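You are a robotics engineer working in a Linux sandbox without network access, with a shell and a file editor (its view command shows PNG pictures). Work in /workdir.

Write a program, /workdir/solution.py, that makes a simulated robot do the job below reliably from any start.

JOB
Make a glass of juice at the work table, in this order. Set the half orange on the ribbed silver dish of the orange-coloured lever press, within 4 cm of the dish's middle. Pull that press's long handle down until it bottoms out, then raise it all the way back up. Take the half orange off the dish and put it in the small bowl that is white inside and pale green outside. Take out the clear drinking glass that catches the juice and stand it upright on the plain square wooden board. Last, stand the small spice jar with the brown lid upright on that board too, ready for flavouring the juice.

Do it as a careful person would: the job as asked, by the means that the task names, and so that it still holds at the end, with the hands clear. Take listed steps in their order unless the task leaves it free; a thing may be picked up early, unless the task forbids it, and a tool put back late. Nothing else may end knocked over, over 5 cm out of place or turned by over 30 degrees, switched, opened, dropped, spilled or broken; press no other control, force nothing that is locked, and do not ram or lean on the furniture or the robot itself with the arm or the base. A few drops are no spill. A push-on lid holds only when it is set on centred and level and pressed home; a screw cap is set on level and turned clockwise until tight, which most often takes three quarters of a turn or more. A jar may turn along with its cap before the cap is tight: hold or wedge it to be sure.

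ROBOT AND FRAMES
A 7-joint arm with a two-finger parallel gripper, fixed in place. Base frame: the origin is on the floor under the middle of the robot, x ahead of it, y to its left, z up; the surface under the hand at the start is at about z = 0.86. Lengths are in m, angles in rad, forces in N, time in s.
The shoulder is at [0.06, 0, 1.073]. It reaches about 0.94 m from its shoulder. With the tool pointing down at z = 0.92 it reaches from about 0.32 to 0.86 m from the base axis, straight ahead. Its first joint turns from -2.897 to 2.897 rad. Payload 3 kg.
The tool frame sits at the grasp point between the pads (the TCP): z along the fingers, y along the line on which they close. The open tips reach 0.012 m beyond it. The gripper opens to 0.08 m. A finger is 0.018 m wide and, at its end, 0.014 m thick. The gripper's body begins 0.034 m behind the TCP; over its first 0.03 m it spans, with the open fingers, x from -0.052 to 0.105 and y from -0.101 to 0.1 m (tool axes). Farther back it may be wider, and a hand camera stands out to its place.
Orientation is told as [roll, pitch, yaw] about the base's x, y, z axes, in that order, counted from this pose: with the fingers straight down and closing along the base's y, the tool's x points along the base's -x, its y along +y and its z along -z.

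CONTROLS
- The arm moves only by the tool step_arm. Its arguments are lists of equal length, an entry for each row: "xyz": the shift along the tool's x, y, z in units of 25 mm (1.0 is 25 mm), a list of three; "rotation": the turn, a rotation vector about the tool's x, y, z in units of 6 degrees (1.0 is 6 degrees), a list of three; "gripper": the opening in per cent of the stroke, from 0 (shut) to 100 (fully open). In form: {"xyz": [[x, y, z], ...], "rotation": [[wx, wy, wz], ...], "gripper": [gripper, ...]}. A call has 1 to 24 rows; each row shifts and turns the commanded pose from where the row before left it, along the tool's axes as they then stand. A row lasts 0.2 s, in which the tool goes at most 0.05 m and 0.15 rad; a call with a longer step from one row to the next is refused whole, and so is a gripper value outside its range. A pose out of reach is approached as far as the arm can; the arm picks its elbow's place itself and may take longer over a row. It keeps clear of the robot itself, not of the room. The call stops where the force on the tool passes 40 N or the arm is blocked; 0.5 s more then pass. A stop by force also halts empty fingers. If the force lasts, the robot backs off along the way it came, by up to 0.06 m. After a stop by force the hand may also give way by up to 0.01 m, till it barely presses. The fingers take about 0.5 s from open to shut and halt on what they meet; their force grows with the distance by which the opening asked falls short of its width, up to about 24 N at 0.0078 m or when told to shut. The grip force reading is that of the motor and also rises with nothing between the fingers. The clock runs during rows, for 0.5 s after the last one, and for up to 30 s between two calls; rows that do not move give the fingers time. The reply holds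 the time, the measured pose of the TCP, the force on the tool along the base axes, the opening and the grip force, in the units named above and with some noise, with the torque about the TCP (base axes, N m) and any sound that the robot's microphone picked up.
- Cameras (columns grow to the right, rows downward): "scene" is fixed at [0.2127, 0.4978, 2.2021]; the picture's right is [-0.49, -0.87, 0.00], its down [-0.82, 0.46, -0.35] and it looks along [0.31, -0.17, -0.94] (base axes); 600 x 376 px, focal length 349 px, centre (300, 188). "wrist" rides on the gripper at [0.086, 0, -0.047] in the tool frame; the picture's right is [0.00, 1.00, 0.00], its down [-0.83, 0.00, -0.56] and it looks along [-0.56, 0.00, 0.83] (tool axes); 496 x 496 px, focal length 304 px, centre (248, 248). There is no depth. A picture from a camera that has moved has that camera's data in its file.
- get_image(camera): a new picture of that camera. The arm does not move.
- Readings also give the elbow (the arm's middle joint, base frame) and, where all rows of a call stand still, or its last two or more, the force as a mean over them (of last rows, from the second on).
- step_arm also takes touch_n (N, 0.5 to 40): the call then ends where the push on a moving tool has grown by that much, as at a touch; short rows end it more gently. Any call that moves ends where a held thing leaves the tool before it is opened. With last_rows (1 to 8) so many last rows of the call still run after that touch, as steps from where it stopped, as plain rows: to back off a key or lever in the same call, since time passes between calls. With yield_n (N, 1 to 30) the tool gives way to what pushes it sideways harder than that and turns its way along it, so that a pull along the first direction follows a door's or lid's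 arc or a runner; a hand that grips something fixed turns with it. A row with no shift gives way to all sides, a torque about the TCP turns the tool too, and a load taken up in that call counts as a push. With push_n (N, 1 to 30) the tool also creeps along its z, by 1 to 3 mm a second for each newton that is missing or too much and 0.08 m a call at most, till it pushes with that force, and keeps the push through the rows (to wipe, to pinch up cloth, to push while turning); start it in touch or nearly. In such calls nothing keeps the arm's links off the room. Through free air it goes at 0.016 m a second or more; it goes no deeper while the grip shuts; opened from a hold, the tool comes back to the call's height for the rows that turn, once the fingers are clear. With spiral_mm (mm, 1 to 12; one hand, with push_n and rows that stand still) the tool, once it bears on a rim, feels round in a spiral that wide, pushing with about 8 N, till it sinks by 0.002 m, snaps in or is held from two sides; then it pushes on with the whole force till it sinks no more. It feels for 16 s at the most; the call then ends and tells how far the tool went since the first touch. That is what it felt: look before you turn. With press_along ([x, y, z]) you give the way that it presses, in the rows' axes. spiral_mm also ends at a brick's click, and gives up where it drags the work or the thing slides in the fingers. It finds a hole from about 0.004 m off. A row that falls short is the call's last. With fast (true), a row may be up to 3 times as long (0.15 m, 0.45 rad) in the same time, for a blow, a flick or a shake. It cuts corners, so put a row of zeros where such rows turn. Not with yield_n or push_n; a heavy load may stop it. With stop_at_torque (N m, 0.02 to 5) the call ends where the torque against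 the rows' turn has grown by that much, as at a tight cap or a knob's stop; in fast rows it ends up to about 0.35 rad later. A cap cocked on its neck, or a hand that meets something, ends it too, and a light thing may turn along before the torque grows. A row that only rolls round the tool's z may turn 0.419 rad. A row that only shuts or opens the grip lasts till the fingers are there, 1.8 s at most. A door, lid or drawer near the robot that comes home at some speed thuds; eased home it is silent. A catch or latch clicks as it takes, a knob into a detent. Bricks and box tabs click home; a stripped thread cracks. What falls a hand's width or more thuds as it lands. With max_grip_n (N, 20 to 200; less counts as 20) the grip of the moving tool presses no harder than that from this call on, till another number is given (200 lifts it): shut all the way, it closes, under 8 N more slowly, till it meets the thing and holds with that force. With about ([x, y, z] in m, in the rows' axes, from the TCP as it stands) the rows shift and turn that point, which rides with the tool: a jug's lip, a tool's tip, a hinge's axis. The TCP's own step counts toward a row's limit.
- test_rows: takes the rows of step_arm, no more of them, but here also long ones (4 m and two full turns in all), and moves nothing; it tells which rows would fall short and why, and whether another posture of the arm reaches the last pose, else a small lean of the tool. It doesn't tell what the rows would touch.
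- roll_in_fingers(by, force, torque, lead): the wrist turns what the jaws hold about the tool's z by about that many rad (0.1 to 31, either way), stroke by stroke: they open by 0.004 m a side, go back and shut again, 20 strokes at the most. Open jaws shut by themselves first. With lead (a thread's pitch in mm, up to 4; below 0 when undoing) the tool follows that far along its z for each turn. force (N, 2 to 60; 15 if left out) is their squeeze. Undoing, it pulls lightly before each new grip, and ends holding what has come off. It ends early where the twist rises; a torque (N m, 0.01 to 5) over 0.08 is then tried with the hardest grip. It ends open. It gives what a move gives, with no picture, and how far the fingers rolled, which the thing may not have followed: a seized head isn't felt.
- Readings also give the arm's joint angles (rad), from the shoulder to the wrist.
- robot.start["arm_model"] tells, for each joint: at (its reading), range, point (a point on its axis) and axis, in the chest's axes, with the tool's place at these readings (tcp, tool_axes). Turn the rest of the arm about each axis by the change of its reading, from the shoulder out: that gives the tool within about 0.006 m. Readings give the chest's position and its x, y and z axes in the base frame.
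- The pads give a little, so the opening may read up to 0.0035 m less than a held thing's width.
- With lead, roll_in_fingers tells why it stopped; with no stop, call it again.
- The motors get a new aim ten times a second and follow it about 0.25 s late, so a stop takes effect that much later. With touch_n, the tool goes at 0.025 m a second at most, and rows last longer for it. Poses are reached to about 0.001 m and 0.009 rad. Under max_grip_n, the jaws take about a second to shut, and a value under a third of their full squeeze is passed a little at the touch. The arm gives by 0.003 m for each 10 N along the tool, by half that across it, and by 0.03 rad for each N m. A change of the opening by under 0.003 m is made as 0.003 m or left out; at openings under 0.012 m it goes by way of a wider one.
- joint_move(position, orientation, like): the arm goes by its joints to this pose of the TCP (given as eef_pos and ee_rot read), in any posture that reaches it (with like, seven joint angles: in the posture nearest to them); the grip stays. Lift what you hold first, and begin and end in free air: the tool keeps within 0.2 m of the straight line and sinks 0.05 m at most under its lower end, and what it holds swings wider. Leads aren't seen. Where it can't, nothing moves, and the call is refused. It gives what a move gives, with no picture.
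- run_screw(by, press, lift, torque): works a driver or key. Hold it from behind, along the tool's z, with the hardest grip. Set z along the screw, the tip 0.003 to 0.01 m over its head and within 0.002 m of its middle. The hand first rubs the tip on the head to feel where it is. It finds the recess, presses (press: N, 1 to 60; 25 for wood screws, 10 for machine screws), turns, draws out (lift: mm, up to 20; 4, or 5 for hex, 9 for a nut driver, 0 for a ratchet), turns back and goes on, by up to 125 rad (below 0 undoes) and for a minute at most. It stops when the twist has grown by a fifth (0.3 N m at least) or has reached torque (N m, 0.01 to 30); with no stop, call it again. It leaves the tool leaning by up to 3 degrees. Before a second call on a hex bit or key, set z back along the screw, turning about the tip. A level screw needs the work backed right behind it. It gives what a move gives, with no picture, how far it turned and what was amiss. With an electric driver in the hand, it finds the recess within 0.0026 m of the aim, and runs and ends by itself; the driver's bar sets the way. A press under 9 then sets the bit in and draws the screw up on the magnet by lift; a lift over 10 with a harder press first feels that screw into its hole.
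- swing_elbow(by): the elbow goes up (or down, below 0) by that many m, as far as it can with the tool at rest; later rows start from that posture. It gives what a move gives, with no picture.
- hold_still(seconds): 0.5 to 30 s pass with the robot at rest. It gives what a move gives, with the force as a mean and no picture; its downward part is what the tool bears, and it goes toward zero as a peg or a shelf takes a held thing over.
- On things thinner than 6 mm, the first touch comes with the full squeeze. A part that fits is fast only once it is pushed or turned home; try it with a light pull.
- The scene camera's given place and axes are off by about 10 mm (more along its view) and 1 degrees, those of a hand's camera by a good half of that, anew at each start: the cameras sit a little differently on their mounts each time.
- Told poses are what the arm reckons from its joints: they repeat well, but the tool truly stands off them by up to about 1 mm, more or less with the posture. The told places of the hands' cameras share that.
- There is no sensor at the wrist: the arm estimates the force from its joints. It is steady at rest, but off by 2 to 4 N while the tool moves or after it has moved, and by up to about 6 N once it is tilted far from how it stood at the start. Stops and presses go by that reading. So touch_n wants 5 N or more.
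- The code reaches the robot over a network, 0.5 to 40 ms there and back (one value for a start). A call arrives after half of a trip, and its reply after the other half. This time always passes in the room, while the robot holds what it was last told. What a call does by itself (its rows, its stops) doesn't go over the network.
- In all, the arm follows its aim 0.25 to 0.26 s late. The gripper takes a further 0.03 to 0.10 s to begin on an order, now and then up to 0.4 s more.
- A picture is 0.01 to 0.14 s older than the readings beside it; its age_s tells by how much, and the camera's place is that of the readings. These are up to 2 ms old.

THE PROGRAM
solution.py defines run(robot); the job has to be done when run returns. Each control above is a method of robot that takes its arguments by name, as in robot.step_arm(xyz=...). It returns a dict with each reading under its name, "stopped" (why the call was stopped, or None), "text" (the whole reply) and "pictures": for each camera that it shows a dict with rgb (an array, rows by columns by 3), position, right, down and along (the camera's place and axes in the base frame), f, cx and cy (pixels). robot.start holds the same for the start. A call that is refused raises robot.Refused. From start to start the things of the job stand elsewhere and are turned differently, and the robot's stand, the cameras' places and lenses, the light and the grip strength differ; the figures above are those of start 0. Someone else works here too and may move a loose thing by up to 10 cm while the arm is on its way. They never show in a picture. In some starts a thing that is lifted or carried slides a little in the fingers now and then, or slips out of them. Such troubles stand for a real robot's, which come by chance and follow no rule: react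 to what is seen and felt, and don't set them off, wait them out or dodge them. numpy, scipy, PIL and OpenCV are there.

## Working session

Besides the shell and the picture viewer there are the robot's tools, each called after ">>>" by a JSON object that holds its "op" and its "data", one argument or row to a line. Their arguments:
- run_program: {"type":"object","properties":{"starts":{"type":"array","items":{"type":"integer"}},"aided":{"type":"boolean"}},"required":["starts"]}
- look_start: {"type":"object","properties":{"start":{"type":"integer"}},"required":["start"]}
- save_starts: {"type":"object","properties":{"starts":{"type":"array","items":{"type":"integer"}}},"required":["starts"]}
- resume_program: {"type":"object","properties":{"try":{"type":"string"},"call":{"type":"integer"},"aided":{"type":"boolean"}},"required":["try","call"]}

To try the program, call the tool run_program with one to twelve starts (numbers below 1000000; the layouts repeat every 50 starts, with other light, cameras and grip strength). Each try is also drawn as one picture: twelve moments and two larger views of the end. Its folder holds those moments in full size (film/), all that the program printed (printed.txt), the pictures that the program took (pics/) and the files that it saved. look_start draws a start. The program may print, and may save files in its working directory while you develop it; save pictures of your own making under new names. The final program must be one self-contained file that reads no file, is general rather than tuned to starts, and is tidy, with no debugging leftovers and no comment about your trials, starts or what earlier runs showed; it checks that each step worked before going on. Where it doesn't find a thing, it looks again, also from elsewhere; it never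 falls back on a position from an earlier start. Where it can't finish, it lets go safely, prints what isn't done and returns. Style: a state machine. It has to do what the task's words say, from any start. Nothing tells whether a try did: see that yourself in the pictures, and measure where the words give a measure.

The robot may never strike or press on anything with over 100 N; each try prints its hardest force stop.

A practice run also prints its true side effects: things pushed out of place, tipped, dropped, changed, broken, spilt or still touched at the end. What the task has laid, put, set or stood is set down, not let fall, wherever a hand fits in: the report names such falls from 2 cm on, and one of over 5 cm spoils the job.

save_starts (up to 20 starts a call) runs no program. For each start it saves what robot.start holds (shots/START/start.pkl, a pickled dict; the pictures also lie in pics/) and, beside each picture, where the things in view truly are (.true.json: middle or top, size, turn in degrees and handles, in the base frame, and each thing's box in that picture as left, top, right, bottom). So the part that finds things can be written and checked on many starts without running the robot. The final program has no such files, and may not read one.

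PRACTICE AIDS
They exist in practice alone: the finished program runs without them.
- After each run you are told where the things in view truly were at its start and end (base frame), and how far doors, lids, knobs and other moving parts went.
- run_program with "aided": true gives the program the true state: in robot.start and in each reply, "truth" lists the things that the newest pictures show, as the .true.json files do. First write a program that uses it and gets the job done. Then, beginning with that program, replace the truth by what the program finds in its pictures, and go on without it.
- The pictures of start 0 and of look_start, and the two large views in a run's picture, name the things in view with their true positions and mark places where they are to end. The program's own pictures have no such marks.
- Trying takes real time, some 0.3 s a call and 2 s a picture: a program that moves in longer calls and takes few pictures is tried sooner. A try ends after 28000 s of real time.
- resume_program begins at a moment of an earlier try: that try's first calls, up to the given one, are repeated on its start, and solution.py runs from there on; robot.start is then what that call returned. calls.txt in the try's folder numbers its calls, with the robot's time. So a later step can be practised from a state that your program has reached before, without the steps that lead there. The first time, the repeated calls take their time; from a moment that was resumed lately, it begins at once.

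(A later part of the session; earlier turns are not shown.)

```bash
cd /workdir; cat src/p6_hands.py src/p7_job.py
```

```text
# ---------------------------------------------------------------------------------------------
# Looking at things, taking them and setting them down
# ---------------------------------------------------------------------------------------------
def triple(middle):
    """Three poses a few centimetres apart, whose pictures give depth."""
    return [middle.shifted(-0.05 * compass(middle.heading + np.pi / 2)), middle,
            middle.shifted(0.05 * compass(middle.heading))]


class Worker:
    """The skills that the job is made of. Each raises Trouble where it fails."""

    def __init__(self, robot):
        self.arm = Arm(robot)
        self.room = Room()
        self.places = self.room.places
        self.eyes = Eyes(self.arm, self.room)
        self.planner = Planner(self.arm, self.room)
        self.trail = []         # the poses by which the hand came in from free air
        self.missing = []       # things that have to be looked for
        self.borne_out = set()  # things that a search has found where they were thought to be
        self.held = None
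        self.level_pitch = 0.0  # the hand's pitch at which the held thing is the right way up
        self.grip_height = 0.0  # of the grip above the held thing's foot, at that pitch
        self.taken_by = []      # the poses by which the held thing was reached

    # ----- moving ----------------------------------------------------------------------------
    def move(self, poses, to_touch=False, **options):
        """Moves through poses. A thing that has only shifted in the fingers is carried on."""
        arm = self.arm
        for _ in range(3):
            first, stopped = arm.pose, arm.travel(poses, **options)
            if self.held and not arm.holds_something():
                raise Trouble(f"the {self.held} has left the fingers")
            if not stopped or to_touch and "left the tool" not in stopped:
                return
            if "left the tool" not in stopped:
                raise Blocked(stopped)
            way = [first] + poses
            poses = poses[np.argmin([np.linalg.norm(a.point - arm.point) + np.linalg.norm(b.point - arm.point)
                                     - np.linalg.norm(a.point - b.point) for a, b in zip(way, poses)]):]
        raise Trouble(stopped)

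    def go_to_best(self, options, without=()):
        """Goes by a free way to the first pose of the best of the (approach, penalty) options."""
        approach, way = self.planner.choose(*zip(*options), without)
        try:
            self.move(way, stride=self.planner.stride)
        except Blocked:
            self.planner.blocked = np.r_[self.planner.blocked, [self.arm.point]]
            raise
        return approach

    def go_to(self, pose):
        self.go_to_best([([pose, pose], 0)])

    def close_in(self, pose, **options):
        """Moves on among things and remembers the way back."""
        self.trail.append(self.arm.pose)
        self.move([pose], **options)

    def back_out(self):
        try:
            if self.trail:
                self.move(self.trail[::-1], stride=0.018)
            self.trail = []
        except Trouble:
            self.trail = self.trail[:self.arm.nearest(self.trail) + 1]
            raise

    # ----- looking ---------------------------------------------------------------------------
    def views_from(self, poses):
        views = []
        for pose in poses:
            self.move([pose])
            views.append(self.eyes.look())
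        return views

    def sweep(self, bearings, radius):
        """Triples of views from high above the table."""
        stations = [triple(Pose.for_camera(ARM_AXIS + radius * compass(heading) + 1.44 * UP,
                                           heading + 170 * DEG, 136 * DEG))
                    for heading in np.array(bearings) * DEG]
        if bearing(self.arm.point) < 0:
            stations.reverse()
        if len(self.room.points):
            self.go_to(stations[0][0])
        return [self.views_from(station) for station in stations]

    def look_at(self, point, avoid=()):
        """A triple of views of a point and what is round it, from none of the headings to avoid."""
        pitches = [self.taken_by[-1].pitch] if self.held else np.array([105, 130, 150]) * DEG
        options = []
        for turn, pitch in product(np.arange(-105, 200, 20) * DEG, pitches):
            heading = bearing(point) + turn
            sight = Pose(point, heading, pitch - 20 * DEG).axes[:, 2]
            used = sum(np.cos(heading - other) > 0.6 for other in avoid)
            options.append((triple(Pose.for_camera(point - 0.42 * sight, heading, pitch)), 3 * used))
        views = self.views_from(self.go_to_best(options))
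        self.eyes.measure_depth(views)
        return views

    def miss(self, name):
        self.missing.append(name)
        raise Trouble(f"the {name} is not where it was")

    def see(self, name, *views):
        """Renews a thing's place from views of it and tells by how much that has changed."""
        place, belief = self.eyes.recheck(name, views)
        if belief < 1:
            self.doubt(name)
            return np.zeros(3)
        shift = place.point - self.places[name].point
        self.room.note(name, place)
        return shift

    def watch(self, name):
        """A glance from close by, where only part of the thing may show, that it is still there."""
        view = self.eyes.look()
        place, belief = self.eyes.recheck(name, [view])
        if belief < 0.7 or gap(place.point, self.places[name].point) > 0.012:
            self.doubt(name)
        return view

    def doubt(self, name):
        """One poor view does not outweigh a search that has just borne a thing's place out."""
        if name not in self.borne_out:
            self.miss(name)

    def arrive(self, name, options, without=()):
        """Goes to where work on a thing begins and aims the rest of the approach by a look at it."""
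        approach = self.go_to_best(options, without)
        shift = self.see(name, self.eyes.look())
        if np.linalg.norm(shift) > 0.015:
            raise Trouble(f"the {name} has shifted")
        return [pose.shifted(shift) for pose in approach[1:]]

    # ----- handling --------------------------------------------------------------------------
    def grasp(self, name, force, widths):
        """Closes on a thing at the hand's present pose."""
        arm, place = self.arm, self.places[name]
        arm.set_opening(0.0, max_grip_n=force)
        if not widths[0] < arm.width < widths[1]:
            self.miss(name)
        arm.load = np.array([(*(place.holds([ahead, 0, z]) - arm.point) @ arm.axes, 0.9 * radius)
                             for ahead, radius, _, top in Room.SHAPES[place.kind(name)]
                             for z in np.linspace(radius / 2, top - radius / 2, 3)])
        self.held, self.level_pitch, self.grip_height = name, arm.pose.pitch, arm.point[2] - place.point[2]
        self.taken_by = self.trail + [arm.pose]
        del self.places[name]

    def set_down(self, pose, deeper):
        """Lowers the held thing until it stands, slowly from where it may touch if it has slid."""
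        self.close_in(pose.shifted(0.02 * UP), stride=0.012)
        self.close_in(pose.shifted(-deeper * UP), to_touch=True, stride=0.0012, touch_n=6)

    def let_go(self, foot, opening=STROKE):
        self.arm.set_opening(opening)
        self.room.note(self.held, Place(foot))
        self.held, self.borne_out, self.arm.load = None, set(), NO_LOAD


# ---------------------------------------------------------------------------------------------
# The job
# ---------------------------------------------------------------------------------------------
ORANGE_PITCH = 70 * DEG     # leaning back, the hand fits between the dish and the raised lever
ORANGE_GRIP = 0.0155        # height of the grip above the cut face
PEEL_GRIP = 0.017           # higher on the pressed half, so that it hangs deep into the bowl
GLASS_PITCH = 170 * DEG     # nearly level, with the camera on top
GLASS_GRIP = 0.081
GLASS_AHEAD = 0.004         # of the grip, so that the rim is clear of the palm
SQUEEZE_FORCE = 27.0
SPOT_OFFSET = 0.047         # from the board's middle to where a thing is stood
TURNS = np.arange(-105, 200, 15) * DEG  # headings that the wrist can take, from the arm's bearing


def handle_frame(press, angle):
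    """The tool pose whose fingers straddle the press's handle from the right-hand side, with the
    lever pulled forward by the given angle."""
    back, left = compass(press.heading), compass(press.heading + np.pi / 2)
    swing = Rotation.from_rotvec(-angle * left).as_matrix()
    along_handle = swing @ (0.276 * back + 0.961 * UP)
    slant = max(0.0, 25 * DEG - 0.4 * angle)
    fingers = np.cos(slant) * left + np.sin(slant) * np.cross(left, along_handle)
    point = press.holds(HINGE) + swing @ (0.110 * back + 0.242 * UP)
    axes = unit([along_handle, np.cross(fingers, along_handle), fingers]).T
    return Frame(point + 0.002 * fingers, axes)


def inspection_pose(press):
    """From here the hand camera sees the plinth, the dish and the raised lever's cup."""
    return Pose(press.local(-0.15, 0, DISH_TOP + 0.14), press.heading, 76 * DEG)


def jar_grip(pitch):
    """Height of the grip that takes the jar's body and leaves the lid clear of the palm."""
    lean = abs(pitch - np.pi / 2)
    return JAR_HEIGHT - (0.032 - LID_RADIUS * np.sin(lean)) / np.cos(lean)


class Job(Worker):
    """A state machine. Each state does one step and checks it; what is then known of the things
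    decides the next state."""
    TRIES = 8

    def __init__(self, robot):
        super().__init__(robot)
        self.pressed = False
        self.checked = False

    def run(self):
        state, visits = self.survey, Counter()
        while state is not None:
            visits[state] += 1
            if visits[state] > self.TRIES:
                self.give_up()
                return
            try:
                state()
                state = self.next_state()
            except (Trouble, self.arm.robot.Refused) as trouble:
                print(f"{state.__name__}: {trouble}")
                state = self.recover

    def next_state(self):
        if self.eyes.table_tone is None:
            return self.survey
        if self.missing:
            return self.search
        if self.held == "orange":
            return self.fill_bowl if self.pressed else self.load_press
        if self.held:
            return self.stand_glass if self.held == "glass" else self.stand_jar
        if not self.pressed:
            return self.squeeze if self.lies_in("press", DISH_TOP, 0.012) else self.take_orange
        if not self.lies_in("bowl", BOWL_SEAT, 0.035):
            return self.take_orange
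        if not self.stands_on_board("glass"):
            return self.take_glass
        if not self.stands_on_board("jar"):
            return self.take_jar
        return None if self.checked else self.final_check

    def knows(self, *names):
        return all(name in self.places and name not in self.missing for name in names)

    def lies_in(self, name, z, tolerance):
        """Whether the half orange lies on the dish or in the bowl."""
        if not self.knows("orange", name):
            return False
        orange = self.places["orange"]
        return (abs(orange.point[2] - z) < 0.002 and gap(orange.point, self.places[name].point) < tolerance
                and (name == "bowl" or not orange.fallen))

    def stands_on_board(self, name):
        return (self.knows(name, "board") and not self.places[name].fallen
                and self.places["board"].covers(BOARD_EDGE, self.places[name].point, margin=0.022))

    # ----- finding things --------------------------------------------------------------------
    def survey(self):
        """Looks over the whole table, calibrates the camera and finds the things of the job."""
        triples = self.sweep([56, 27, -2, -32, -64], 0.46)
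        self.eyes.calibrate(triples)
        for views in triples:
            self.room.add_points(views[1].points)
        for name in ("press", "board", "bowl", "orange", "jar"):
            if not self.find(name, sum(triples, [])):
                self.missing.append(name)

    def find(self, name, views, near=None):
        place = self.eyes.find(name, views, near)
        if place:
            self.room.note(name, place)
            if name == "press" and "glass" not in self.places:
                self.room.note("glass", Place(at_height(place.point, PLINTH_TOP)))
        return place

    def search(self):
        """Looks for a missing thing round its last place from several sides, then everywhere."""
        name, headings = self.missing[0], []
        self.borne_out.discard(name)
        while name in self.places and len(headings) < 3:
            near = self.places[name]
            if self.find(name, self.look_at(near.point, headings), near):
                self.missing.remove(name)
                if gap(self.places[name].point, near.point) < 0.012:
                    self.borne_out.add(name)
                return
            headings.append(self.arm.pose.heading)
        for bearings, radius in (([70, 42, 13, -17, -48, -80], 0.40), ([60, 30, 0, -30, -60], 0.52)):
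            if not self.held:
                triples = self.sweep(bearings, radius)
                for views in triples:
                    self.eyes.measure_depth(views)
                if self.find(name, sum(triples, [])):
                    self.missing.remove(name)
                    return
        raise Trouble(f"the {name} is nowhere to be seen")

    def inspect_press(self):
        """Looks at the press from the front and renews its place."""
        pose = inspection_pose(self.places["press"])
        if np.linalg.norm(pose.point - self.arm.point) > 0.03:
            self.go_to(pose)
        self.arm.raise_elbow()
        view = self.eyes.look()
        self.see("press", view)
        return view

    # ----- the half orange and the press -----------------------------------------------------
    def take_orange(self):
        """Takes the half orange from the dish, or from wherever else it lies."""
        height = PEEL_GRIP if self.pressed else ORANGE_GRIP
        if self.lies_in("press", DISH_TOP, DISH_RADIUS):
            self.see("orange", self.inspect_press())
            pose = Pose(self.places["orange"].point + height * UP, self.places["press"].heading, ORANGE_PITCH)
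            above = pose.shifted(0.028 * UP)
            self.move([above.shifted(0.02 * UP - 0.11 * compass(pose.heading))])
        else:
            above, pose = self.arrive("orange", self.orange_approaches(height), ("orange",))
        fallen = self.places["orange"].fallen
        self.close_in(above, stride=0.02)
        self.watch("orange")
        self.close_in(pose, to_touch=True, stride=0.004, touch_n=7)
        self.grasp("orange", 20, (0.058, 0.078))
        if fallen:
            self.level_pitch, self.grip_height = pose.pitch - np.pi, ORANGE_RADIUS - self.grip_height
        self.back_out()

    def orange_approaches(self, height):
        """From above where there is room, else from the side. A half that lies cut face up and
        has yet to be pressed is taken at a low angle, so that the wrist can turn it over."""
        orange, options = self.places["orange"], []
        pitches = {70: 0, 100: 1.5, 125: 2}
        if orange.fallen:
            height, pitches = ORANGE_RADIUS - 0.002, {150: 2, **(pitches if self.pressed else {})}
        for turn, (pitch, penalty) in product(TURNS, pitches.items()):
            pose = Pose(orange.point + height * UP, bearing(orange.point) + turn, pitch * DEG)
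            pose = pose.backed(0.003 if pitch == 150 else 0)
            penalty += 0.1 * abs(turn)
            options.append(([pose.shifted(0.08 * UP), pose.shifted(0.04 * UP), pose], penalty))
            if pitch > 120:
                options.append(([pose.backed(0.11), pose.backed(0.06), pose], penalty + 0.2))
        return options

    def load_press(self):
        """Sets the half orange on the middle of the dish. If the hand cannot hold it level there,
        it is set on its edge, from where it settles on its cut face."""
        press, pitch = self.places["press"], np.clip(self.level_pitch, 20 * DEG, ORANGE_PITCH)
        tilt = abs(pitch - self.level_pitch)
        height = self.grip_height * np.cos(tilt) + ORANGE_RADIUS * np.sin(tilt)
        pose = Pose(at_height(press.point, DISH_TOP + height), press.heading, pitch)
        above = pose.shifted(0.028 * UP)
        self.go_to(above.shifted(0.01 * UP - 0.12 * compass(press.heading)))
        self.close_in(above, stride=0.015)
        self.set_down(pose, 0.002)
        self.let_go(at_height(press.point, DISH_TOP))
        self.back_out()
        self.see("orange", self.inspect_press())

    def squeeze(self):
        """Pulls the handle down as far as it goes, lets the juice run and raises the handle."""
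        first = int(self.eyes.lever_angle(self.inspect_press()) / (3 * DEG))
        arm, press = self.arm, self.places["press"]
        arc = [handle_frame(press, angle) for angle in np.arange(0, 91, 3) * DEG]
        beside = arc[first].backed(0.07)
        for frame in (arm.pose.at(DISH_TOP + 0.3), beside.shifted(-0.12 * compass(press.heading)), beside):
            self.close_in(frame)
        self.close_in(arc[first], stride=0.005, touch_n=8)
        arm.set_opening(0.032)
        arm.follow(arc[first:], stride=0.016)
        reached = arm.nearest(arc)
        bottomed = reached >= len(arc) - 5 and self.bear_down()
        arm.follow(arc[reached::-1], stride=0.016)
        arm.follow([handle_frame(press, -1.0 * DEG)], stride=0.003)
        arm.set_opening(STROKE)
        self.back_out()
        if not bottomed:
            raise Trouble("the handle did not bottom out")
        if self.eyes.lever_angle(self.inspect_press()) > 5 * DEG:
            raise Trouble("the handle is not all the way up")
        self.pressed = True

    def bear_down(self):
        """Pushes the handle on in small steps; tells whether it came to stand under the full push."""
        arm = self.arm
        sign = -np.sign(arm.axes[2, 1])
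        down, idle, push = sign * arm.axes[:, 1], arm.force, 0.0
        for _ in range(30):
            step = np.clip(0.0004 * (SQUEEZE_FORCE - push), 0.001, 0.004 if push < 15 else 0.002)
            arm.step([np.array([0, sign * step / 0.025, 0, 0, 0, 0])])
            push = (idle - arm.force) @ down
            if push > SQUEEZE_FORCE - 0.5:
                arm.rest(5)
                return True
        return False

    def fill_bowl(self):
        """Lowers the pressed half into the bowl as far as the fingers fit, and lets go."""
        arm, rim, options = self.arm, self.places["bowl"].point + BOWL_HEIGHT * UP, []
        for turn, pitch in product(np.arange(-110, 195, 10) * DEG,
                                   np.array([45, 55, 70, 85, 100, 115, 130]) * DEG):
            pose = Pose(rim + (0.006 * np.cos(pitch) ** 2 - 0.003) * UP, bearing(rim) + turn, pitch)
            poses = [(pose, (pitch - ORANGE_PITCH) ** 2 + 0.2 * (1 - np.cos(turn)))]
            if pitch < 60 * DEG:  # where something overhangs the bowl, stay over the near rim
                poses.append((pose.shifted(0.016 * UP - 0.025 * compass(pose.heading)), 2.5))
            for pose, penalty in poses:
                above = pose.shifted(0.022 * UP)
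                options.append(([above.backed(0.095), above, pose], penalty))
        above, pose = self.arrive("bowl", options, ("bowl",))
        self.close_in(above, stride=0.01)
        self.watch("bowl")
        self.close_in(pose, to_touch=True, stride=0.003, touch_n=6)
        if arm.point[2] > pose.point[2] + 0.012:
            raise Trouble("the hand is held up over the bowl")
        width = arm.width
        for _ in range(5):  # the bowl leaves the fingers little room to open
            arm.set_opening(width + 0.0042)
            arm.set_opening(width - 0.0015)
            if not arm.holds_something():
                break
            arm.travel([arm.pose.shifted(0.003 * UP)])
        self.let_go(at_height(self.places["bowl"].point, BOWL_SEAT), arm.opening)
        self.back_out()
        arm.set_opening(STROKE)
        if not self.eyes.sees_orange_in_bowl([self.watch("bowl")]):
            self.miss("orange")

    # ----- the glass and the jar -------------------------------------------------------------
    def take_glass(self):
        """Takes the glass by its upper part, from the side, and draws it out."""
        glass, press, options = self.places["glass"].point, self.places["press"], []
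        in_press = gap(glass, press.point) < 0.04
        for turn in np.arange(-55 if in_press else -90, 1, 5) * DEG:
            heading = (press.heading if in_press else bearing(glass)) + turn
            pose = Pose(glass + GLASS_GRIP * UP - GLASS_AHEAD * compass(heading), heading + np.pi, GLASS_PITCH)
            options.append(([pose.shifted(-back * compass(heading)) for back in (0.11, 0.06, 0)], 0))
        before, pose = self.arrive("glass", options, ("glass", "dish", "press") if in_press else ("glass",))
        self.close_in(before, stride=0.02)
        self.watch("glass")
        self.close_in(pose, stride=0.005, touch_n=7)
        self.grasp("glass", 200, (0.058, 0.072))
        self.trail = [self.trail[0].shifted(0.025 * UP)] + [p.shifted(0.006 * UP) for p in self.taken_by]
        self.back_out()

    def stand_glass(self):
        board, options = self.places["board"].point, []
        for side, turn in product(np.arange(-90, 91, 45) * DEG, np.arange(-90, 1, 10) * DEG):
            spot = board + SPOT_OFFSET * compass(bearing(board) + side)
            heading = bearing(board) + turn
            pose = Pose(spot + self.grip_height * UP - GLASS_AHEAD * compass(heading), heading + np.pi, GLASS_PITCH)
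            above = pose.shifted(0.03 * UP)
            if "jar" not in self.places or gap(spot, self.places["jar"].point) > 0.075:
                options.append(([above.shifted(0.03 * UP - 0.12 * compass(heading)), above, pose], 0.2 * abs(side)))
        start, above, pose = self.go_to_best(options)
        ahead = -compass(pose.heading)
        self.watch("board")
        self.close_in(above, stride=0.015)
        self.set_down(pose, 0.015)
        self.let_go(at_height(pose.point + GLASS_AHEAD * ahead, BOARD_TOP))
        self.trail = [start, self.arm.pose.shifted(-0.06 * ahead)]
        self.back_out()
        self.see("glass", self.eyes.look())

    def take_jar(self):
        """Takes the jar by its body, at a lean from which it can be stood on the board."""
        jar, poses = self.places["jar"], []
        if jar.fallen:
            for turn, pitch, level in ((0, 70 * DEG, 160 * DEG), (np.pi, 135 * DEG, 45 * DEG)):
                grip = jar.holds([LID_MIDDLE - jar_grip(level), 0, JAR_RADIUS])
                poses.append((Pose(grip, jar.heading + turn, pitch), 0))
        else:
            far = gap(self.places["board"].point, ARM_AXIS) > 0.76
            for turn, (pitch, penalty) in product(TURNS, {72: 0, 90: 2}.items() if far else {72: 0.5, 90: 0}.items()):
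                pose = Pose(jar.point + jar_grip(pitch * DEG) * UP, bearing(jar.point) + turn, pitch * DEG)
                poses.append((pose, penalty + 0.1 * abs(turn)))
        above, pose = self.arrive("jar", [([pose.shifted(0.09 * UP), pose.shifted(0.05 * UP), pose], penalty)
                                          for pose, penalty in poses], ("jar",))
        self.close_in(above, stride=0.02)
        self.watch("jar")
        self.close_in(pose, to_touch=True, stride=0.005, touch_n=7)
        self.grasp("jar", 200, (0.036, 0.05))
        if jar.fallen:
            self.level_pitch += np.pi / 2 * np.sign(np.pi / 2 - pose.pitch)
            self.grip_height = jar_grip(self.level_pitch)
        self.back_out()

    def stand_jar(self):
        options = []
        for side, turn in product(np.arange(0, 360, 30) * DEG, TURNS):
            spot = self.places["board"].point + SPOT_OFFSET * compass(side)
            pose = Pose(spot + self.grip_height * UP, bearing(spot) + turn, self.level_pitch)
            if gap(spot, self.places["glass"].point) > 0.075:
                options.append(([pose.shifted(0.09 * UP), pose.shifted(0.035 * UP), pose], 0.1 * abs(turn)))
        _, above, pose = self.go_to_best(options)
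        self.close_in(above, stride=0.015)
        self.watch("board")
        self.set_down(pose, 0.015)
        self.let_go(at_height(pose.point, BOARD_TOP), 0.062)
        self.back_out()
        self.arm.set_opening(STROKE)
        self.see("jar", self.eyes.look())

    def final_check(self):
        """Sees from well above that glass and jar stand on the board."""
        views = self.look_at(self.places["board"].point)
        for name in ("board", "glass", "jar"):
            self.see(name, *views)
        self.checked = self.stands_on_board("glass") and self.stands_on_board("jar")

    # ----- trouble ---------------------------------------------------------------------------
    def recover(self):
        """Brings the hand back into free air; a thing that has left it has to be looked for."""
        arm = self.arm
        if self.held and not arm.holds_something():
            self.missing.append(self.held)
            self.let_go(at_height(arm.point, self.room.ground(arm.point)))
        elif not self.held and arm.opening == 0:
            arm.set_opening(STROKE)
        self.back_out()
        if not self.held:
            arm.set_opening(STROKE)

    def give_up(self):
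        """Puts a held thing back where it was taken and tells what is left undone."""
        try:
            self.recover()
            if self.held:
                *way_in, pose = self.taken_by
                self.go_to(way_in[0])
                for on_the_way in way_in[1:]:
                    self.close_in(on_the_way.shifted(0.006 * UP), stride=0.012)
                self.close_in(pose.shifted(0.006 * UP), to_touch=True, stride=0.003, touch_n=6)
                self.close_in(pose, to_touch=True, stride=0.0012, touch_n=6)
                self.let_go(pose.point - self.grip_height * UP)
                self.back_out()
        except (Trouble, self.arm.robot.Refused) as trouble:
            print(f"give_up: {trouble}")
        steps = {"pressing the half orange": self.pressed,
                 "putting it in the bowl": self.pressed and self.lies_in("bowl", BOWL_SEAT, 0.035),
                 "standing the glass on the board": self.stands_on_board("glass"),
                 "standing the jar on the board": self.stands_on_board("jar"),
                 "the final check": self.checked}
        print("Not done: " + ", ".join(step for step, done in steps.items() if not done))


def run(robot):
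    Job(robot).run()
```

```bash
cd /workdir; cat src/p1_geometry.py src/p2_arm.py src/p3_views.py
```

```text
"""Makes a glass of juice with the lever press and sets glass and spice jar on the board."""
from collections import Counter
from dataclasses import dataclass, replace
from itertools import product

import cv2
import numpy as np
from scipy.ndimage import distance_transform_edt, map_coordinates
from scipy.optimize import least_squares
from scipy.spatial.transform import Rotation

# ---------------------------------------------------------------------------------------------
# Sizes (m) and frames
# ---------------------------------------------------------------------------------------------
DEG = np.pi / 180
UP = np.array([0.0, 0.0, 1.0])
TABLE = 0.86
ARM_AXIS = np.array([0.06, 0.0, 0.0])
FINGERS_DOWN = np.diag([-1.0, 1.0, -1.0])
STROKE = 0.08
CAMERA_IN_TOOL = np.array([0.086, 0.0, -0.047])
FINGER_MARKS = np.array([[0.009, -0.05, 0.01], [0.009, 0.05, 0.01]])  # on the open tips

ORANGE_RADIUS = 0.037
BOWL_RADIUS, BOWL_HEIGHT, BOWL_SEAT = 0.058, 0.061, TABLE + 0.021
JAR_RADIUS, JAR_HEIGHT = 0.022, 0.087
LID_RADIUS, LID_MIDDLE = 0.019, 0.081
GLASS_RADIUS, GLASS_HEIGHT = 0.034, 0.095
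BOARD_TOP = TABLE + 0.012
DISH_RADIUS, DISH_TOP = 0.055, TABLE + 0.169
PLINTH_TOP = TABLE + 0.016
HINGE = np.array([0.08, 0.0, 0.219])  # of the lever, from the press's foot under the dish


def unit(v):
    v = np.asarray(v, float)
    return v / np.linalg.norm(v, axis=-1, keepdims=True)


def at_height(point, z):
    return np.array([point[0], point[1], z])


def gap(a, b):
    """Horizontal distance between two points."""
    return float(np.hypot(a[0] - b[0], a[1] - b[1]))


def compass(heading):
    """Horizontal unit vector(s) for a heading."""
    heading = np.asarray(heading, float)
    return np.stack([np.cos(heading), np.sin(heading), np.zeros_like(heading)], -1)


def bearing(point):
    """Heading of a point as seen from the arm's first joint."""
    return float(np.arctan2(point[1] - ARM_AXIS[1], point[0] - ARM_AXIS[0]))


def wrapped(angle, middle=0.0):
    return (angle - middle + np.pi) % (2 * np.pi) - np.pi + middle


@dataclass
class Pose:
    """A tool pose. With no roll the fingers close horizontally; at a pitch of 90 degrees they
    point straight down, and the hand camera trails behind the heading."""
    point: np.ndarray
    heading: float
    pitch: float
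    roll: float = 0.0

    @staticmethod
    def stacked_axes(poses):
        angles = [(p.heading, p.pitch - np.pi / 2, -p.roll) for p in poses]
        return Rotation.from_euler("ZYX", angles).as_matrix() @ FINGERS_DOWN

    @property
    def axes(self):
        return self.stacked_axes([self])[0]

    @classmethod
    def from_axes(cls, point, axes):
        heading, pitch, roll = Rotation.from_matrix(axes @ FINGERS_DOWN).as_euler("ZYX")
        return cls(np.array(point, float), heading, pitch + np.pi / 2, -roll)

    @classmethod
    def for_camera(cls, place, heading, pitch):
        """The pose that brings the hand camera to the given place."""
        pose = cls(np.array(place, float), heading, pitch)
        return pose.shifted(-pose.axes @ CAMERA_IN_TOOL)

    def shifted(self, by):
        return Pose(self.point + by, self.heading, self.pitch, self.roll)

    def at(self, z):
        return self.shifted((z - self.point[2]) * UP)

    def backed(self, distance):
        """Drawn back along the fingers."""
        return self.shifted(-distance * self.axes[:, 2])


@dataclass
class Frame:
    """A tool pose given by its axes."""
    point: np.ndarray
    axes: np.ndarray

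    def shifted(self, by):
        return Frame(self.point + by, self.axes)

    def backed(self, distance):
        return self.shifted(-distance * self.axes[:, 2])


def unwound(pose):
    """The pose's heading, counted within the range through which the wrist can turn."""
    return wrapped(pose.heading, bearing(pose.point) + 45 * DEG)


def between(a, b, count):
    """Poses along the straight way from a to b, without a."""
    first, last = (np.r_[p.point, unwound(p), p.pitch, p.roll] for p in (a, b))
    return [Pose(v[:3], *v[3:]) for v in np.linspace(first, last, count + 1)[1:]]


def route(poses, count=6):
    """Poses along the straight ways through the given poses, without the first."""
    return [p for a, b in zip(poses, poses[1:]) for p in between(a, b, count)]


@dataclass
class Place:
    """Where a thing stands: the middle of its foot, and how it is turned. A fallen half orange
    lies cut face up; a fallen jar has its lid over the point and its foot toward the heading."""
    point: np.ndarray
    heading: float = 0.0
    fallen: bool = False

    def kind(self, name):
        return f"fallen {name}" if self.fallen else name

    def local(self, ahead, left, z):
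        """A point given by its offset from the thing, in the thing's own directions."""
        offset = ahead * compass(self.heading) + left * compass(self.heading + np.pi / 2)
        return at_height(self.point + offset, z)

    def holds(self, points):
        """Where the points of a thing that stands here are."""
        return self.point + Rotation.from_rotvec(self.heading * UP).apply(points)

    def covers(self, corners, points, margin=0.0):
        """Whether points lie over a rectangle of a thing that stands here."""
        offsets = Rotation.from_rotvec(-self.heading * UP).apply(points - self.point)[..., :2]
        return np.all((corners[0, :2] + margin < offsets) & (offsets < corners[-1, :2] - margin), -1)


# ---------------------------------------------------------------------------------------------
# The arm: its shape, its reach and its motions
# ---------------------------------------------------------------------------------------------
NO_LOAD = np.zeros((0, 4))


class Trouble(Exception):
    """A step did not go as it should."""


class Blocked(Trouble):
    """The arm was stopped on its way."""


def hand_spheres(opening):
    """Spheres (x, y, z, radius) in the tool frame that cover the hand and the last link."""
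    spheres = []
    for side in (-1, 1):
        spheres += [(0, side * (opening / 2 + 0.006), 0.003, 0.009),
                    (0, side * (opening / 2 + 0.012), -0.022, 0.013)]
    spheres += [(0, y, -0.054, 0.021) for y in np.linspace(-0.084, 0.084, 8)]
    spheres += [(0, y, -0.080, 0.030) for y in np.linspace(-0.072, 0.072, 5)]
    spheres += [(-0.036, 0, -0.060, 0.021), (0.090, 0, -0.064, 0.020), (0.055, 0, -0.080, 0.012),
                (0, 0, -0.130, 0.047), (0, -0.065, -0.125, 0.027), (0, 0, -0.170, 0.047),
                (0, 0, -0.210, 0.053), (0, 0, -0.240, 0.050)]
    return np.array(spheres)


class ArmModel:
    """Kinematics for many postures at once, used to compare ways before taking one."""
    # Spheres on the forearm: along it from the wrist, along the wrist's axis, radius.
    FOREARM = np.array([(0, 0, 0.056), (0, 0.075, 0.056), (-0.10, 0.08, 0.04),
                        (-0.20, 0.02, 0.06), (-0.28, 0, 0.06)])

    def __init__(self, start):
        model, chest = start["arm_model"], np.array(start["chest position"])
        self.at = np.array(model["at"])
        self.low, self.high = np.array(model["range"]).T
        self.points, self.axes = np.array(model["point"]) + chest, unit(model["axis"])
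        self.tcp = np.array(model["tcp"]) + chest
        self.tool = Rotation.from_matrix(np.array(model["tool_axes"]).T).as_matrix()

    def forward(self, joints):
        """Tool point, tool axes, and a point and the axis of each joint."""
        turn = np.broadcast_to(np.eye(3), (len(joints), 3, 3))
        shift = np.zeros((len(joints), 3))
        points, axes = [], []
        for point, axis, angle in zip(self.points, self.axes, (joints - self.at).T):
            points.append(turn @ point + shift)
            axes.append(turn @ axis)
            turn = turn @ Rotation.from_rotvec(angle[:, None] * axis).as_matrix()
            shift = points[-1] - turn @ point
        return turn @ self.tcp + shift, turn @ self.tool, np.stack(points, 1), np.stack(axes, 1)

    def approach(self, joints, point, axes, rounds=6):
        """The postures nearest to the given ones for these tool poses, and what they miss by."""
        for _ in range(rounds):
            tcp, tool, pivots, hinges = self.forward(joints)
            twist = Rotation.from_matrix(axes @ tool.transpose(0, 2, 1)).as_rotvec()
            error = np.concatenate([point - tcp, 0.3 * twist], 1)
            effect = np.concatenate([np.cross(hinges, tcp[:, None] - pivots), 0.3 * hinges], 2)
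            miss = np.linalg.norm(error, axis=1)
            normal = effect.transpose(0, 2, 1) @ effect
            normal += (1e-4 + 0.02 * miss)[:, None, None] * np.eye(6)
            step = (effect @ np.linalg.solve(normal, error[..., None]))[..., 0]
            joints = np.clip(joints + step, self.low, self.high)
        return joints, miss

    def spheres(self, joints, hand):
        """Centres and radii of the hand's spheres and of those that cover the forearm."""
        tcp, tool, pivots, hinges = self.forward(joints)
        centres = tcp[:, None] + hand[:, :3] @ tool.transpose(0, 2, 1)
        forearm = pivots[:, 4, None] + self.FOREARM[:, :2] @ hinges[:, 4:6]
        return np.concatenate([centres, forearm], 1), np.r_[hand[:, 3], self.FOREARM[:, 2]]

    def slack(self, joints):
        """How far the postures are from a joint's limit or the stretched arm (rad)."""
        to_limit = np.minimum(joints - self.low, self.high - joints).min(1)
        return np.minimum(to_limit, joints[:, 3] - 0.55)


class Arm:
    """Moves the real arm and keeps its latest readings."""

    def __init__(self, robot):
        self.robot = robot
        self.model = ArmModel(robot.start)
        self.opening = STROKE
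        self.load = NO_LOAD
        self.read(robot.start)
        self.pose = Pose.from_axes(self.point, self.axes)

    def read(self, reply):
        self.point = np.array(reply["eef_pos"])
        self.axes = Rotation.from_euler("xyz", reply["ee_rot"]).as_matrix() @ FINGERS_DOWN
        self.joints = np.array(reply["joint angles"])
        self.force = np.array(reply["wrist_force"])
        self.width, self.grip_force = reply["width"], reply["finger_force"]
        self.stopped = reply["stopped"]

    def rows(self, frames, stride):
        """Rows of (shift, turn), in the controls' units, from the present pose through frames.
        The stride, the way made in one row, is a number or a function of the frame."""
        point, axes, rows = self.point, self.axes, []
        for frame in frames:
            length = stride(frame) if callable(stride) else stride
            shift = frame.point - point
            turn = Rotation.from_matrix(axes.T @ frame.axes).as_rotvec()
            count = int(max(np.linalg.norm(shift) / length,
                            np.linalg.norm(turn) / np.clip(5 * length, 0.02, 0.13)) + 0.95)
            for _ in range(count):
                rows.append(np.r_[axes.T @ shift / 0.025, turn / (6 * DEG)] / count)
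                point, axes = point + shift / count, axes @ Rotation.from_rotvec(turn / count).as_matrix()
        return rows

    def step(self, rows, **options):
        """Runs rows until they end or the arm is stopped."""
        for first in range(0, len(rows), 24):
            part = np.array(rows[first:first + 24])
            self.read(self.robot.step_arm(xyz=part[:, :3].tolist(), rotation=part[:, 3:].tolist(),
                                          gripper=[100 * self.opening / STROKE] * len(part),
                                          **options))
            if self.stopped:
                break

    def follow(self, frames, stride=0.04, **options):
        """Moves through the frames and comes to rest; tells why it was stopped, if it was."""
        self.step(self.rows(frames, stride) + [np.zeros(6)], **options)
        self.pose = self.nearest_pose(frames) if self.stopped else frames[-1]
        return self.stopped

    def nearest(self, frames):
        """The index of the frame that the arm is nearest to."""
        return int(np.argmin([np.linalg.norm(frame.point - self.point)
                              + 0.1 * np.linalg.norm(frame.axes - self.axes) for frame in frames]))

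    def nearest_pose(self, frames):
        """Where the arm stands after a stop on its way through the frames."""
        way = [self.pose] + frames
        if not all(isinstance(frame, Pose) for frame in way):
            return Frame(self.point, self.axes)
        way = way[:1] + route(way, 20)
        pose = way[self.nearest(way)]
        return pose.shifted(self.point - pose.point)

    def holds_something(self):
        return self.width > max(self.opening + 0.0007, 0.03) and self.grip_force > 2

    def travel(self, poses, **options):
        """Goes straight from pose to pose, turning the wrist the way that it can turn."""
        way = []
        for a, b in zip([self.pose] + poses, poses):
            if isinstance(a, Pose) and isinstance(b, Pose):
                turn = max(abs(unwound(b) - unwound(a)), abs(b.pitch - a.pitch))
                way += between(a, b, int(turn / (14 * DEG)) + 1)
            else:
                way.append(b)
        return self.follow(way, **options)

    def set_opening(self, opening, **options):
        self.opening = min(opening, STROKE)
        self.step([np.zeros(6)] * 2, **options)

    def rest(self, seconds):
        self.read(self.robot.hold_still(seconds=seconds))

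    def raise_elbow(self):
        self.read(self.robot.swing_elbow(by=0.3))


# ---------------------------------------------------------------------------------------------
# Pictures of the hand camera: geometry, calibration and depth
# ---------------------------------------------------------------------------------------------
# From the logarithms of red, green and blue to lightness, warmth and redness.
TONES = np.array([[1 / 3, 1, 1], [1 / 3, 0, -1], [1 / 3, -1, 0]], np.float32)


class View:
    """One picture of the hand camera, with the fingers masked out."""

    def __init__(self, picture, arm_point, arm_axes, width, offset=0.0):
        self.rgb = np.asarray(picture["rgb"], np.uint8)
        self.tones = np.log(cv2.GaussianBlur(self.rgb.astype(np.float32), (0, 0), 0.7) + 12) @ TONES
        self.focal = picture["f"]
        self.centre = np.array([picture["cx"], picture["cy"]]) - 0.5
        self.told_place = np.array(picture["position"], float) + offset
        told = np.array([picture["right"], picture["down"], picture["along"]]).T
        self.told_axes = Rotation.from_matrix(told).as_matrix()
        self.tool_axes = arm_axes
        self.points = np.zeros((0, 3))  # what it shows in space, once depth is measured
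        self.remount(np.zeros(6))
        self.open = np.ones(self.rgb.shape[:2], np.float32)
        for side in (-1, 1):
            finger = [(x, side * (width / 2 + y), z) for x in (-0.014, 0.014)
                      for y, z in ((-0.005, 0.018), (0.02, 0.018), (-0.005, -0.01), (0.035, -0.036))]
            self.hide(arm_point + np.array(finger) @ arm_axes.T)

    def remount(self, error):
        """Applies the mount's error: a shift and a turn in the camera's axes."""
        self.place = self.told_place + self.told_axes @ error[:3]
        self.axes = self.told_axes @ Rotation.from_rotvec(error[3:]).as_matrix()

    def hide(self, points):
        """Masks out what the hull of these points covers."""
        outline = cv2.convexHull(np.clip(self.project(points), -2000, 2000).astype(np.int32))
        cv2.fillConvexPoly(self.open, outline, 0)

    def project(self, points):
        local = (points - self.place) @ self.axes
        return self.centre + self.focal * local[..., :2] / np.maximum(local[..., 2:], 1e-3)

    def rays(self, pixels):
        """Directions through pixels, scaled to a unit of depth."""
        flat = (pixels - self.centre) / self.focal
        return np.concatenate([flat, np.ones_like(flat[..., :1])], -1) @ self.axes.T

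    def shows(self, points):
        """The share of the points that is in view."""
        return self.at(self.open, self.project(points[None]))[1].mean()

    def at(self, image, pixels):
        """The image's values at a 2-D array of pixels, and whether each is in view."""
        pixels = np.clip(pixels, -9, 9999).astype(np.float32)
        seen = cv2.remap(self.open, pixels, None, cv2.INTER_LINEAR) > 0.99
        return cv2.remap(image, pixels, None, cv2.INTER_LINEAR, None, cv2.BORDER_REPLICATE), seen


def shared_spots(views):
    """Spots seen in three views or more, as rows of: spot, view, column and row."""
    sift, matcher = cv2.SIFT_create(900, contrastThreshold=0.015), cv2.BFMatcher()
    found = [sift.detectAndCompute(cv2.cvtColor(v.rgb, cv2.COLOR_RGB2GRAY), v.open.astype(np.uint8))
             for v in views]
    tracks = {}
    for i, j in product(range(1, len(views), 3), range(len(views))):
        if min(len(found[i][0]), len(found[j][0])) > 1:
            for best, second in matcher.knnMatch(found[i][1], found[j][1], k=2):
                if best.distance < 0.75 * second.distance:
                    sighting = (j, *found[j][0][best.trainIdx].pt)
                    tracks.setdefault((i, best.queryIdx), []).append(sighting)
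    long_tracks = [track for track in tracks.values() if len(track) > 3]
    return np.array([(k, *sighting) for k, track in enumerate(long_tracks) for sighting in track])


def finger_marks(views):
    """Where the dark pads meet the white fingers, at the tips. In the mean of many views the
    fingers stay sharp and grey before a warm blur."""
    mean, marks = np.mean([view.tones[300:] for view in views], 0), []
    for side in (1, -1):
        light, warmth, _ = np.moveaxis(mean[:, ::side][:, :145], -1, 0)
        grey = (warmth < 0.5 * np.median(warmth[:20])).astype(np.uint8)
        parts = cv2.connectedComponents(cv2.morphologyEx(grey, cv2.MORPH_OPEN, np.ones((5, 5))))[1]
        finger = parts == parts[170, 5]
        top = np.sort(np.nonzero(finger)[0])[20]
        outer = finger[top + 5].argmax()
        edge = outer + np.diff(light[top + 3:top + 8, outer:outer + 25].mean(0)).argmin() + 0.5
        marks.append((edge if side > 0 else mean.shape[1] - 1 - edge, 300 + top))
    return np.array(marks)


def mount_error(views):
    """The shift and turn of the camera on its mount that let the rays to each spot meet, and
    that show the open fingers where they are."""
    spots, marks = shared_spots(views), finger_marks(views)
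    tips = (FINGER_MARKS - CAMERA_IN_TOOL) @ views[0].tool_axes.T @ views[0].told_axes
    spot, view = spots[:, :2].astype(int).T
    focal = views[0].focal
    local = unit(np.c_[spots[:, 2:] - 0.25 - views[0].centre, np.full(len(spots), focal)])
    told_places = np.array([v.told_place for v in views])[view]
    told_axes = np.array([v.told_axes for v in views])[view]

    def misses(error, weights):
        places = told_places + told_axes @ error[:3]
        rays = (told_axes @ Rotation.from_rotvec(error[3:]).apply(local)[..., None])[..., 0]
        across = weights[:, None, None] * (np.eye(3) - rays[:, :, None] * rays[:, None])
        left, right = np.zeros((spot[-1] + 1, 3, 3)), np.zeros((spot[-1] + 1, 3, 1))
        np.add.at(left, spot, across)
        np.add.at(right, spot, across @ places[..., None])
        meeting = np.linalg.solve(left + 1e-12 * np.eye(3), right)[spot, :, 0]
        return focal * (unit(meeting - places) - rays)

    def residuals(error, weights):
        seen = Rotation.from_rotvec(-error[3:]).apply(tips - error[:3])
        off = views[0].centre + focal * seen[:, :2] / seen[:, 2:] - marks
        return np.r_[(misses(error, weights) * np.sqrt(weights)[:, None]).ravel(), 5 * off.ravel()]

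    error, weights = np.zeros(6), np.ones(len(spots))
    for spread in (30, 10, 5, 3, 2, 1.5, 1, 1):
        weights = 1 / (1 + (misses(error, weights) ** 2).sum(1) / spread ** 2) ** 2
        if spread < 10:
            error = least_squares(residuals, error, x_scale=0.01, max_nfev=3, args=(weights,)).x
    return error


def stereo_points(middle, others):
    """Points in the room that a view and its close neighbours agree on (a sweep of planes)."""
    def detail(view):
        light = np.log(cv2.GaussianBlur(view.rgb.astype(np.float32), (0, 0), 0.7) + 25)
        return light - cv2.GaussianBlur(light, (0, 0), 4)

    rows, columns = middle.open.shape
    pixels = np.dstack(np.meshgrid(np.arange(0, columns, 2.0), np.arange(0, rows, 2.0)))
    rays = middle.rays(pixels)
    own = detail(middle)[::2, ::2]
    details = [detail(view) for view in others]
    nearness = np.linspace(0.5, 4.7, 64)
    costs = np.zeros((len(nearness), *own.shape[:2]), np.float32)
    for cost, near in zip(costs, nearness):
        for view, image in zip(others, details):
            theirs, seen = view.at(image, view.project(middle.place + rays / near))
            differs = np.where(seen, np.minimum(np.abs(own - theirs).sum(2), 0.4), 0.4)
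            cost += cv2.blur(differs.astype(np.float32), (5, 5))
    best, least = costs.argmin(0), costs.min(0)
    elsewhere = np.abs(np.arange(len(nearness))[:, None, None] - best) > 2
    sure = least < 0.75 * np.where(elsewhere, costs, np.inf).min(0)
    on_table = middle.place + rays * (middle.place[2] - TABLE) / np.maximum(-rays[..., 2:], 0.1)
    for view in (middle, *others):  # where the true match may be hidden, a false one would win
        sure &= view.at(view.open, view.project(on_table))[1]
    planes = np.where(sure & (best > 0) & (best < len(nearness) - 1), best, -1).astype(np.int16)
    cv2.filterSpeckles(planes, -1, 25, 1)
    row, column = np.nonzero(planes >= 0)
    before, at, after = (costs[best[row, column] + k, row, column] for k in (-1, 0, 1))
    exact = best[row, column] + 0.5 * (before - after) / (np.maximum(before, after) - at + 1e-6)
    near = np.interp(exact, np.arange(len(nearness)), nearness)
    return middle.place + rays[row, column] / near[:, None]


def levelled(points):
    """Measured points without the slight tilt and offset that the table shows in them."""
    terms = np.c_[points[:, :2] - np.median(points[:, :2], 0), np.ones(len(points))]
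    rise, plane = points[:, 2] - TABLE, np.zeros(3)
    for band in (0.02, 0.01, 0.006, 0.004):
        on = np.abs(rise - terms @ plane) < band
        plane = np.linalg.solve(terms[on].T @ terms[on] + np.diag([3, 3, 100]), terms[on].T @ rise[on])
    return points - np.outer(terms @ plane, UP)
```

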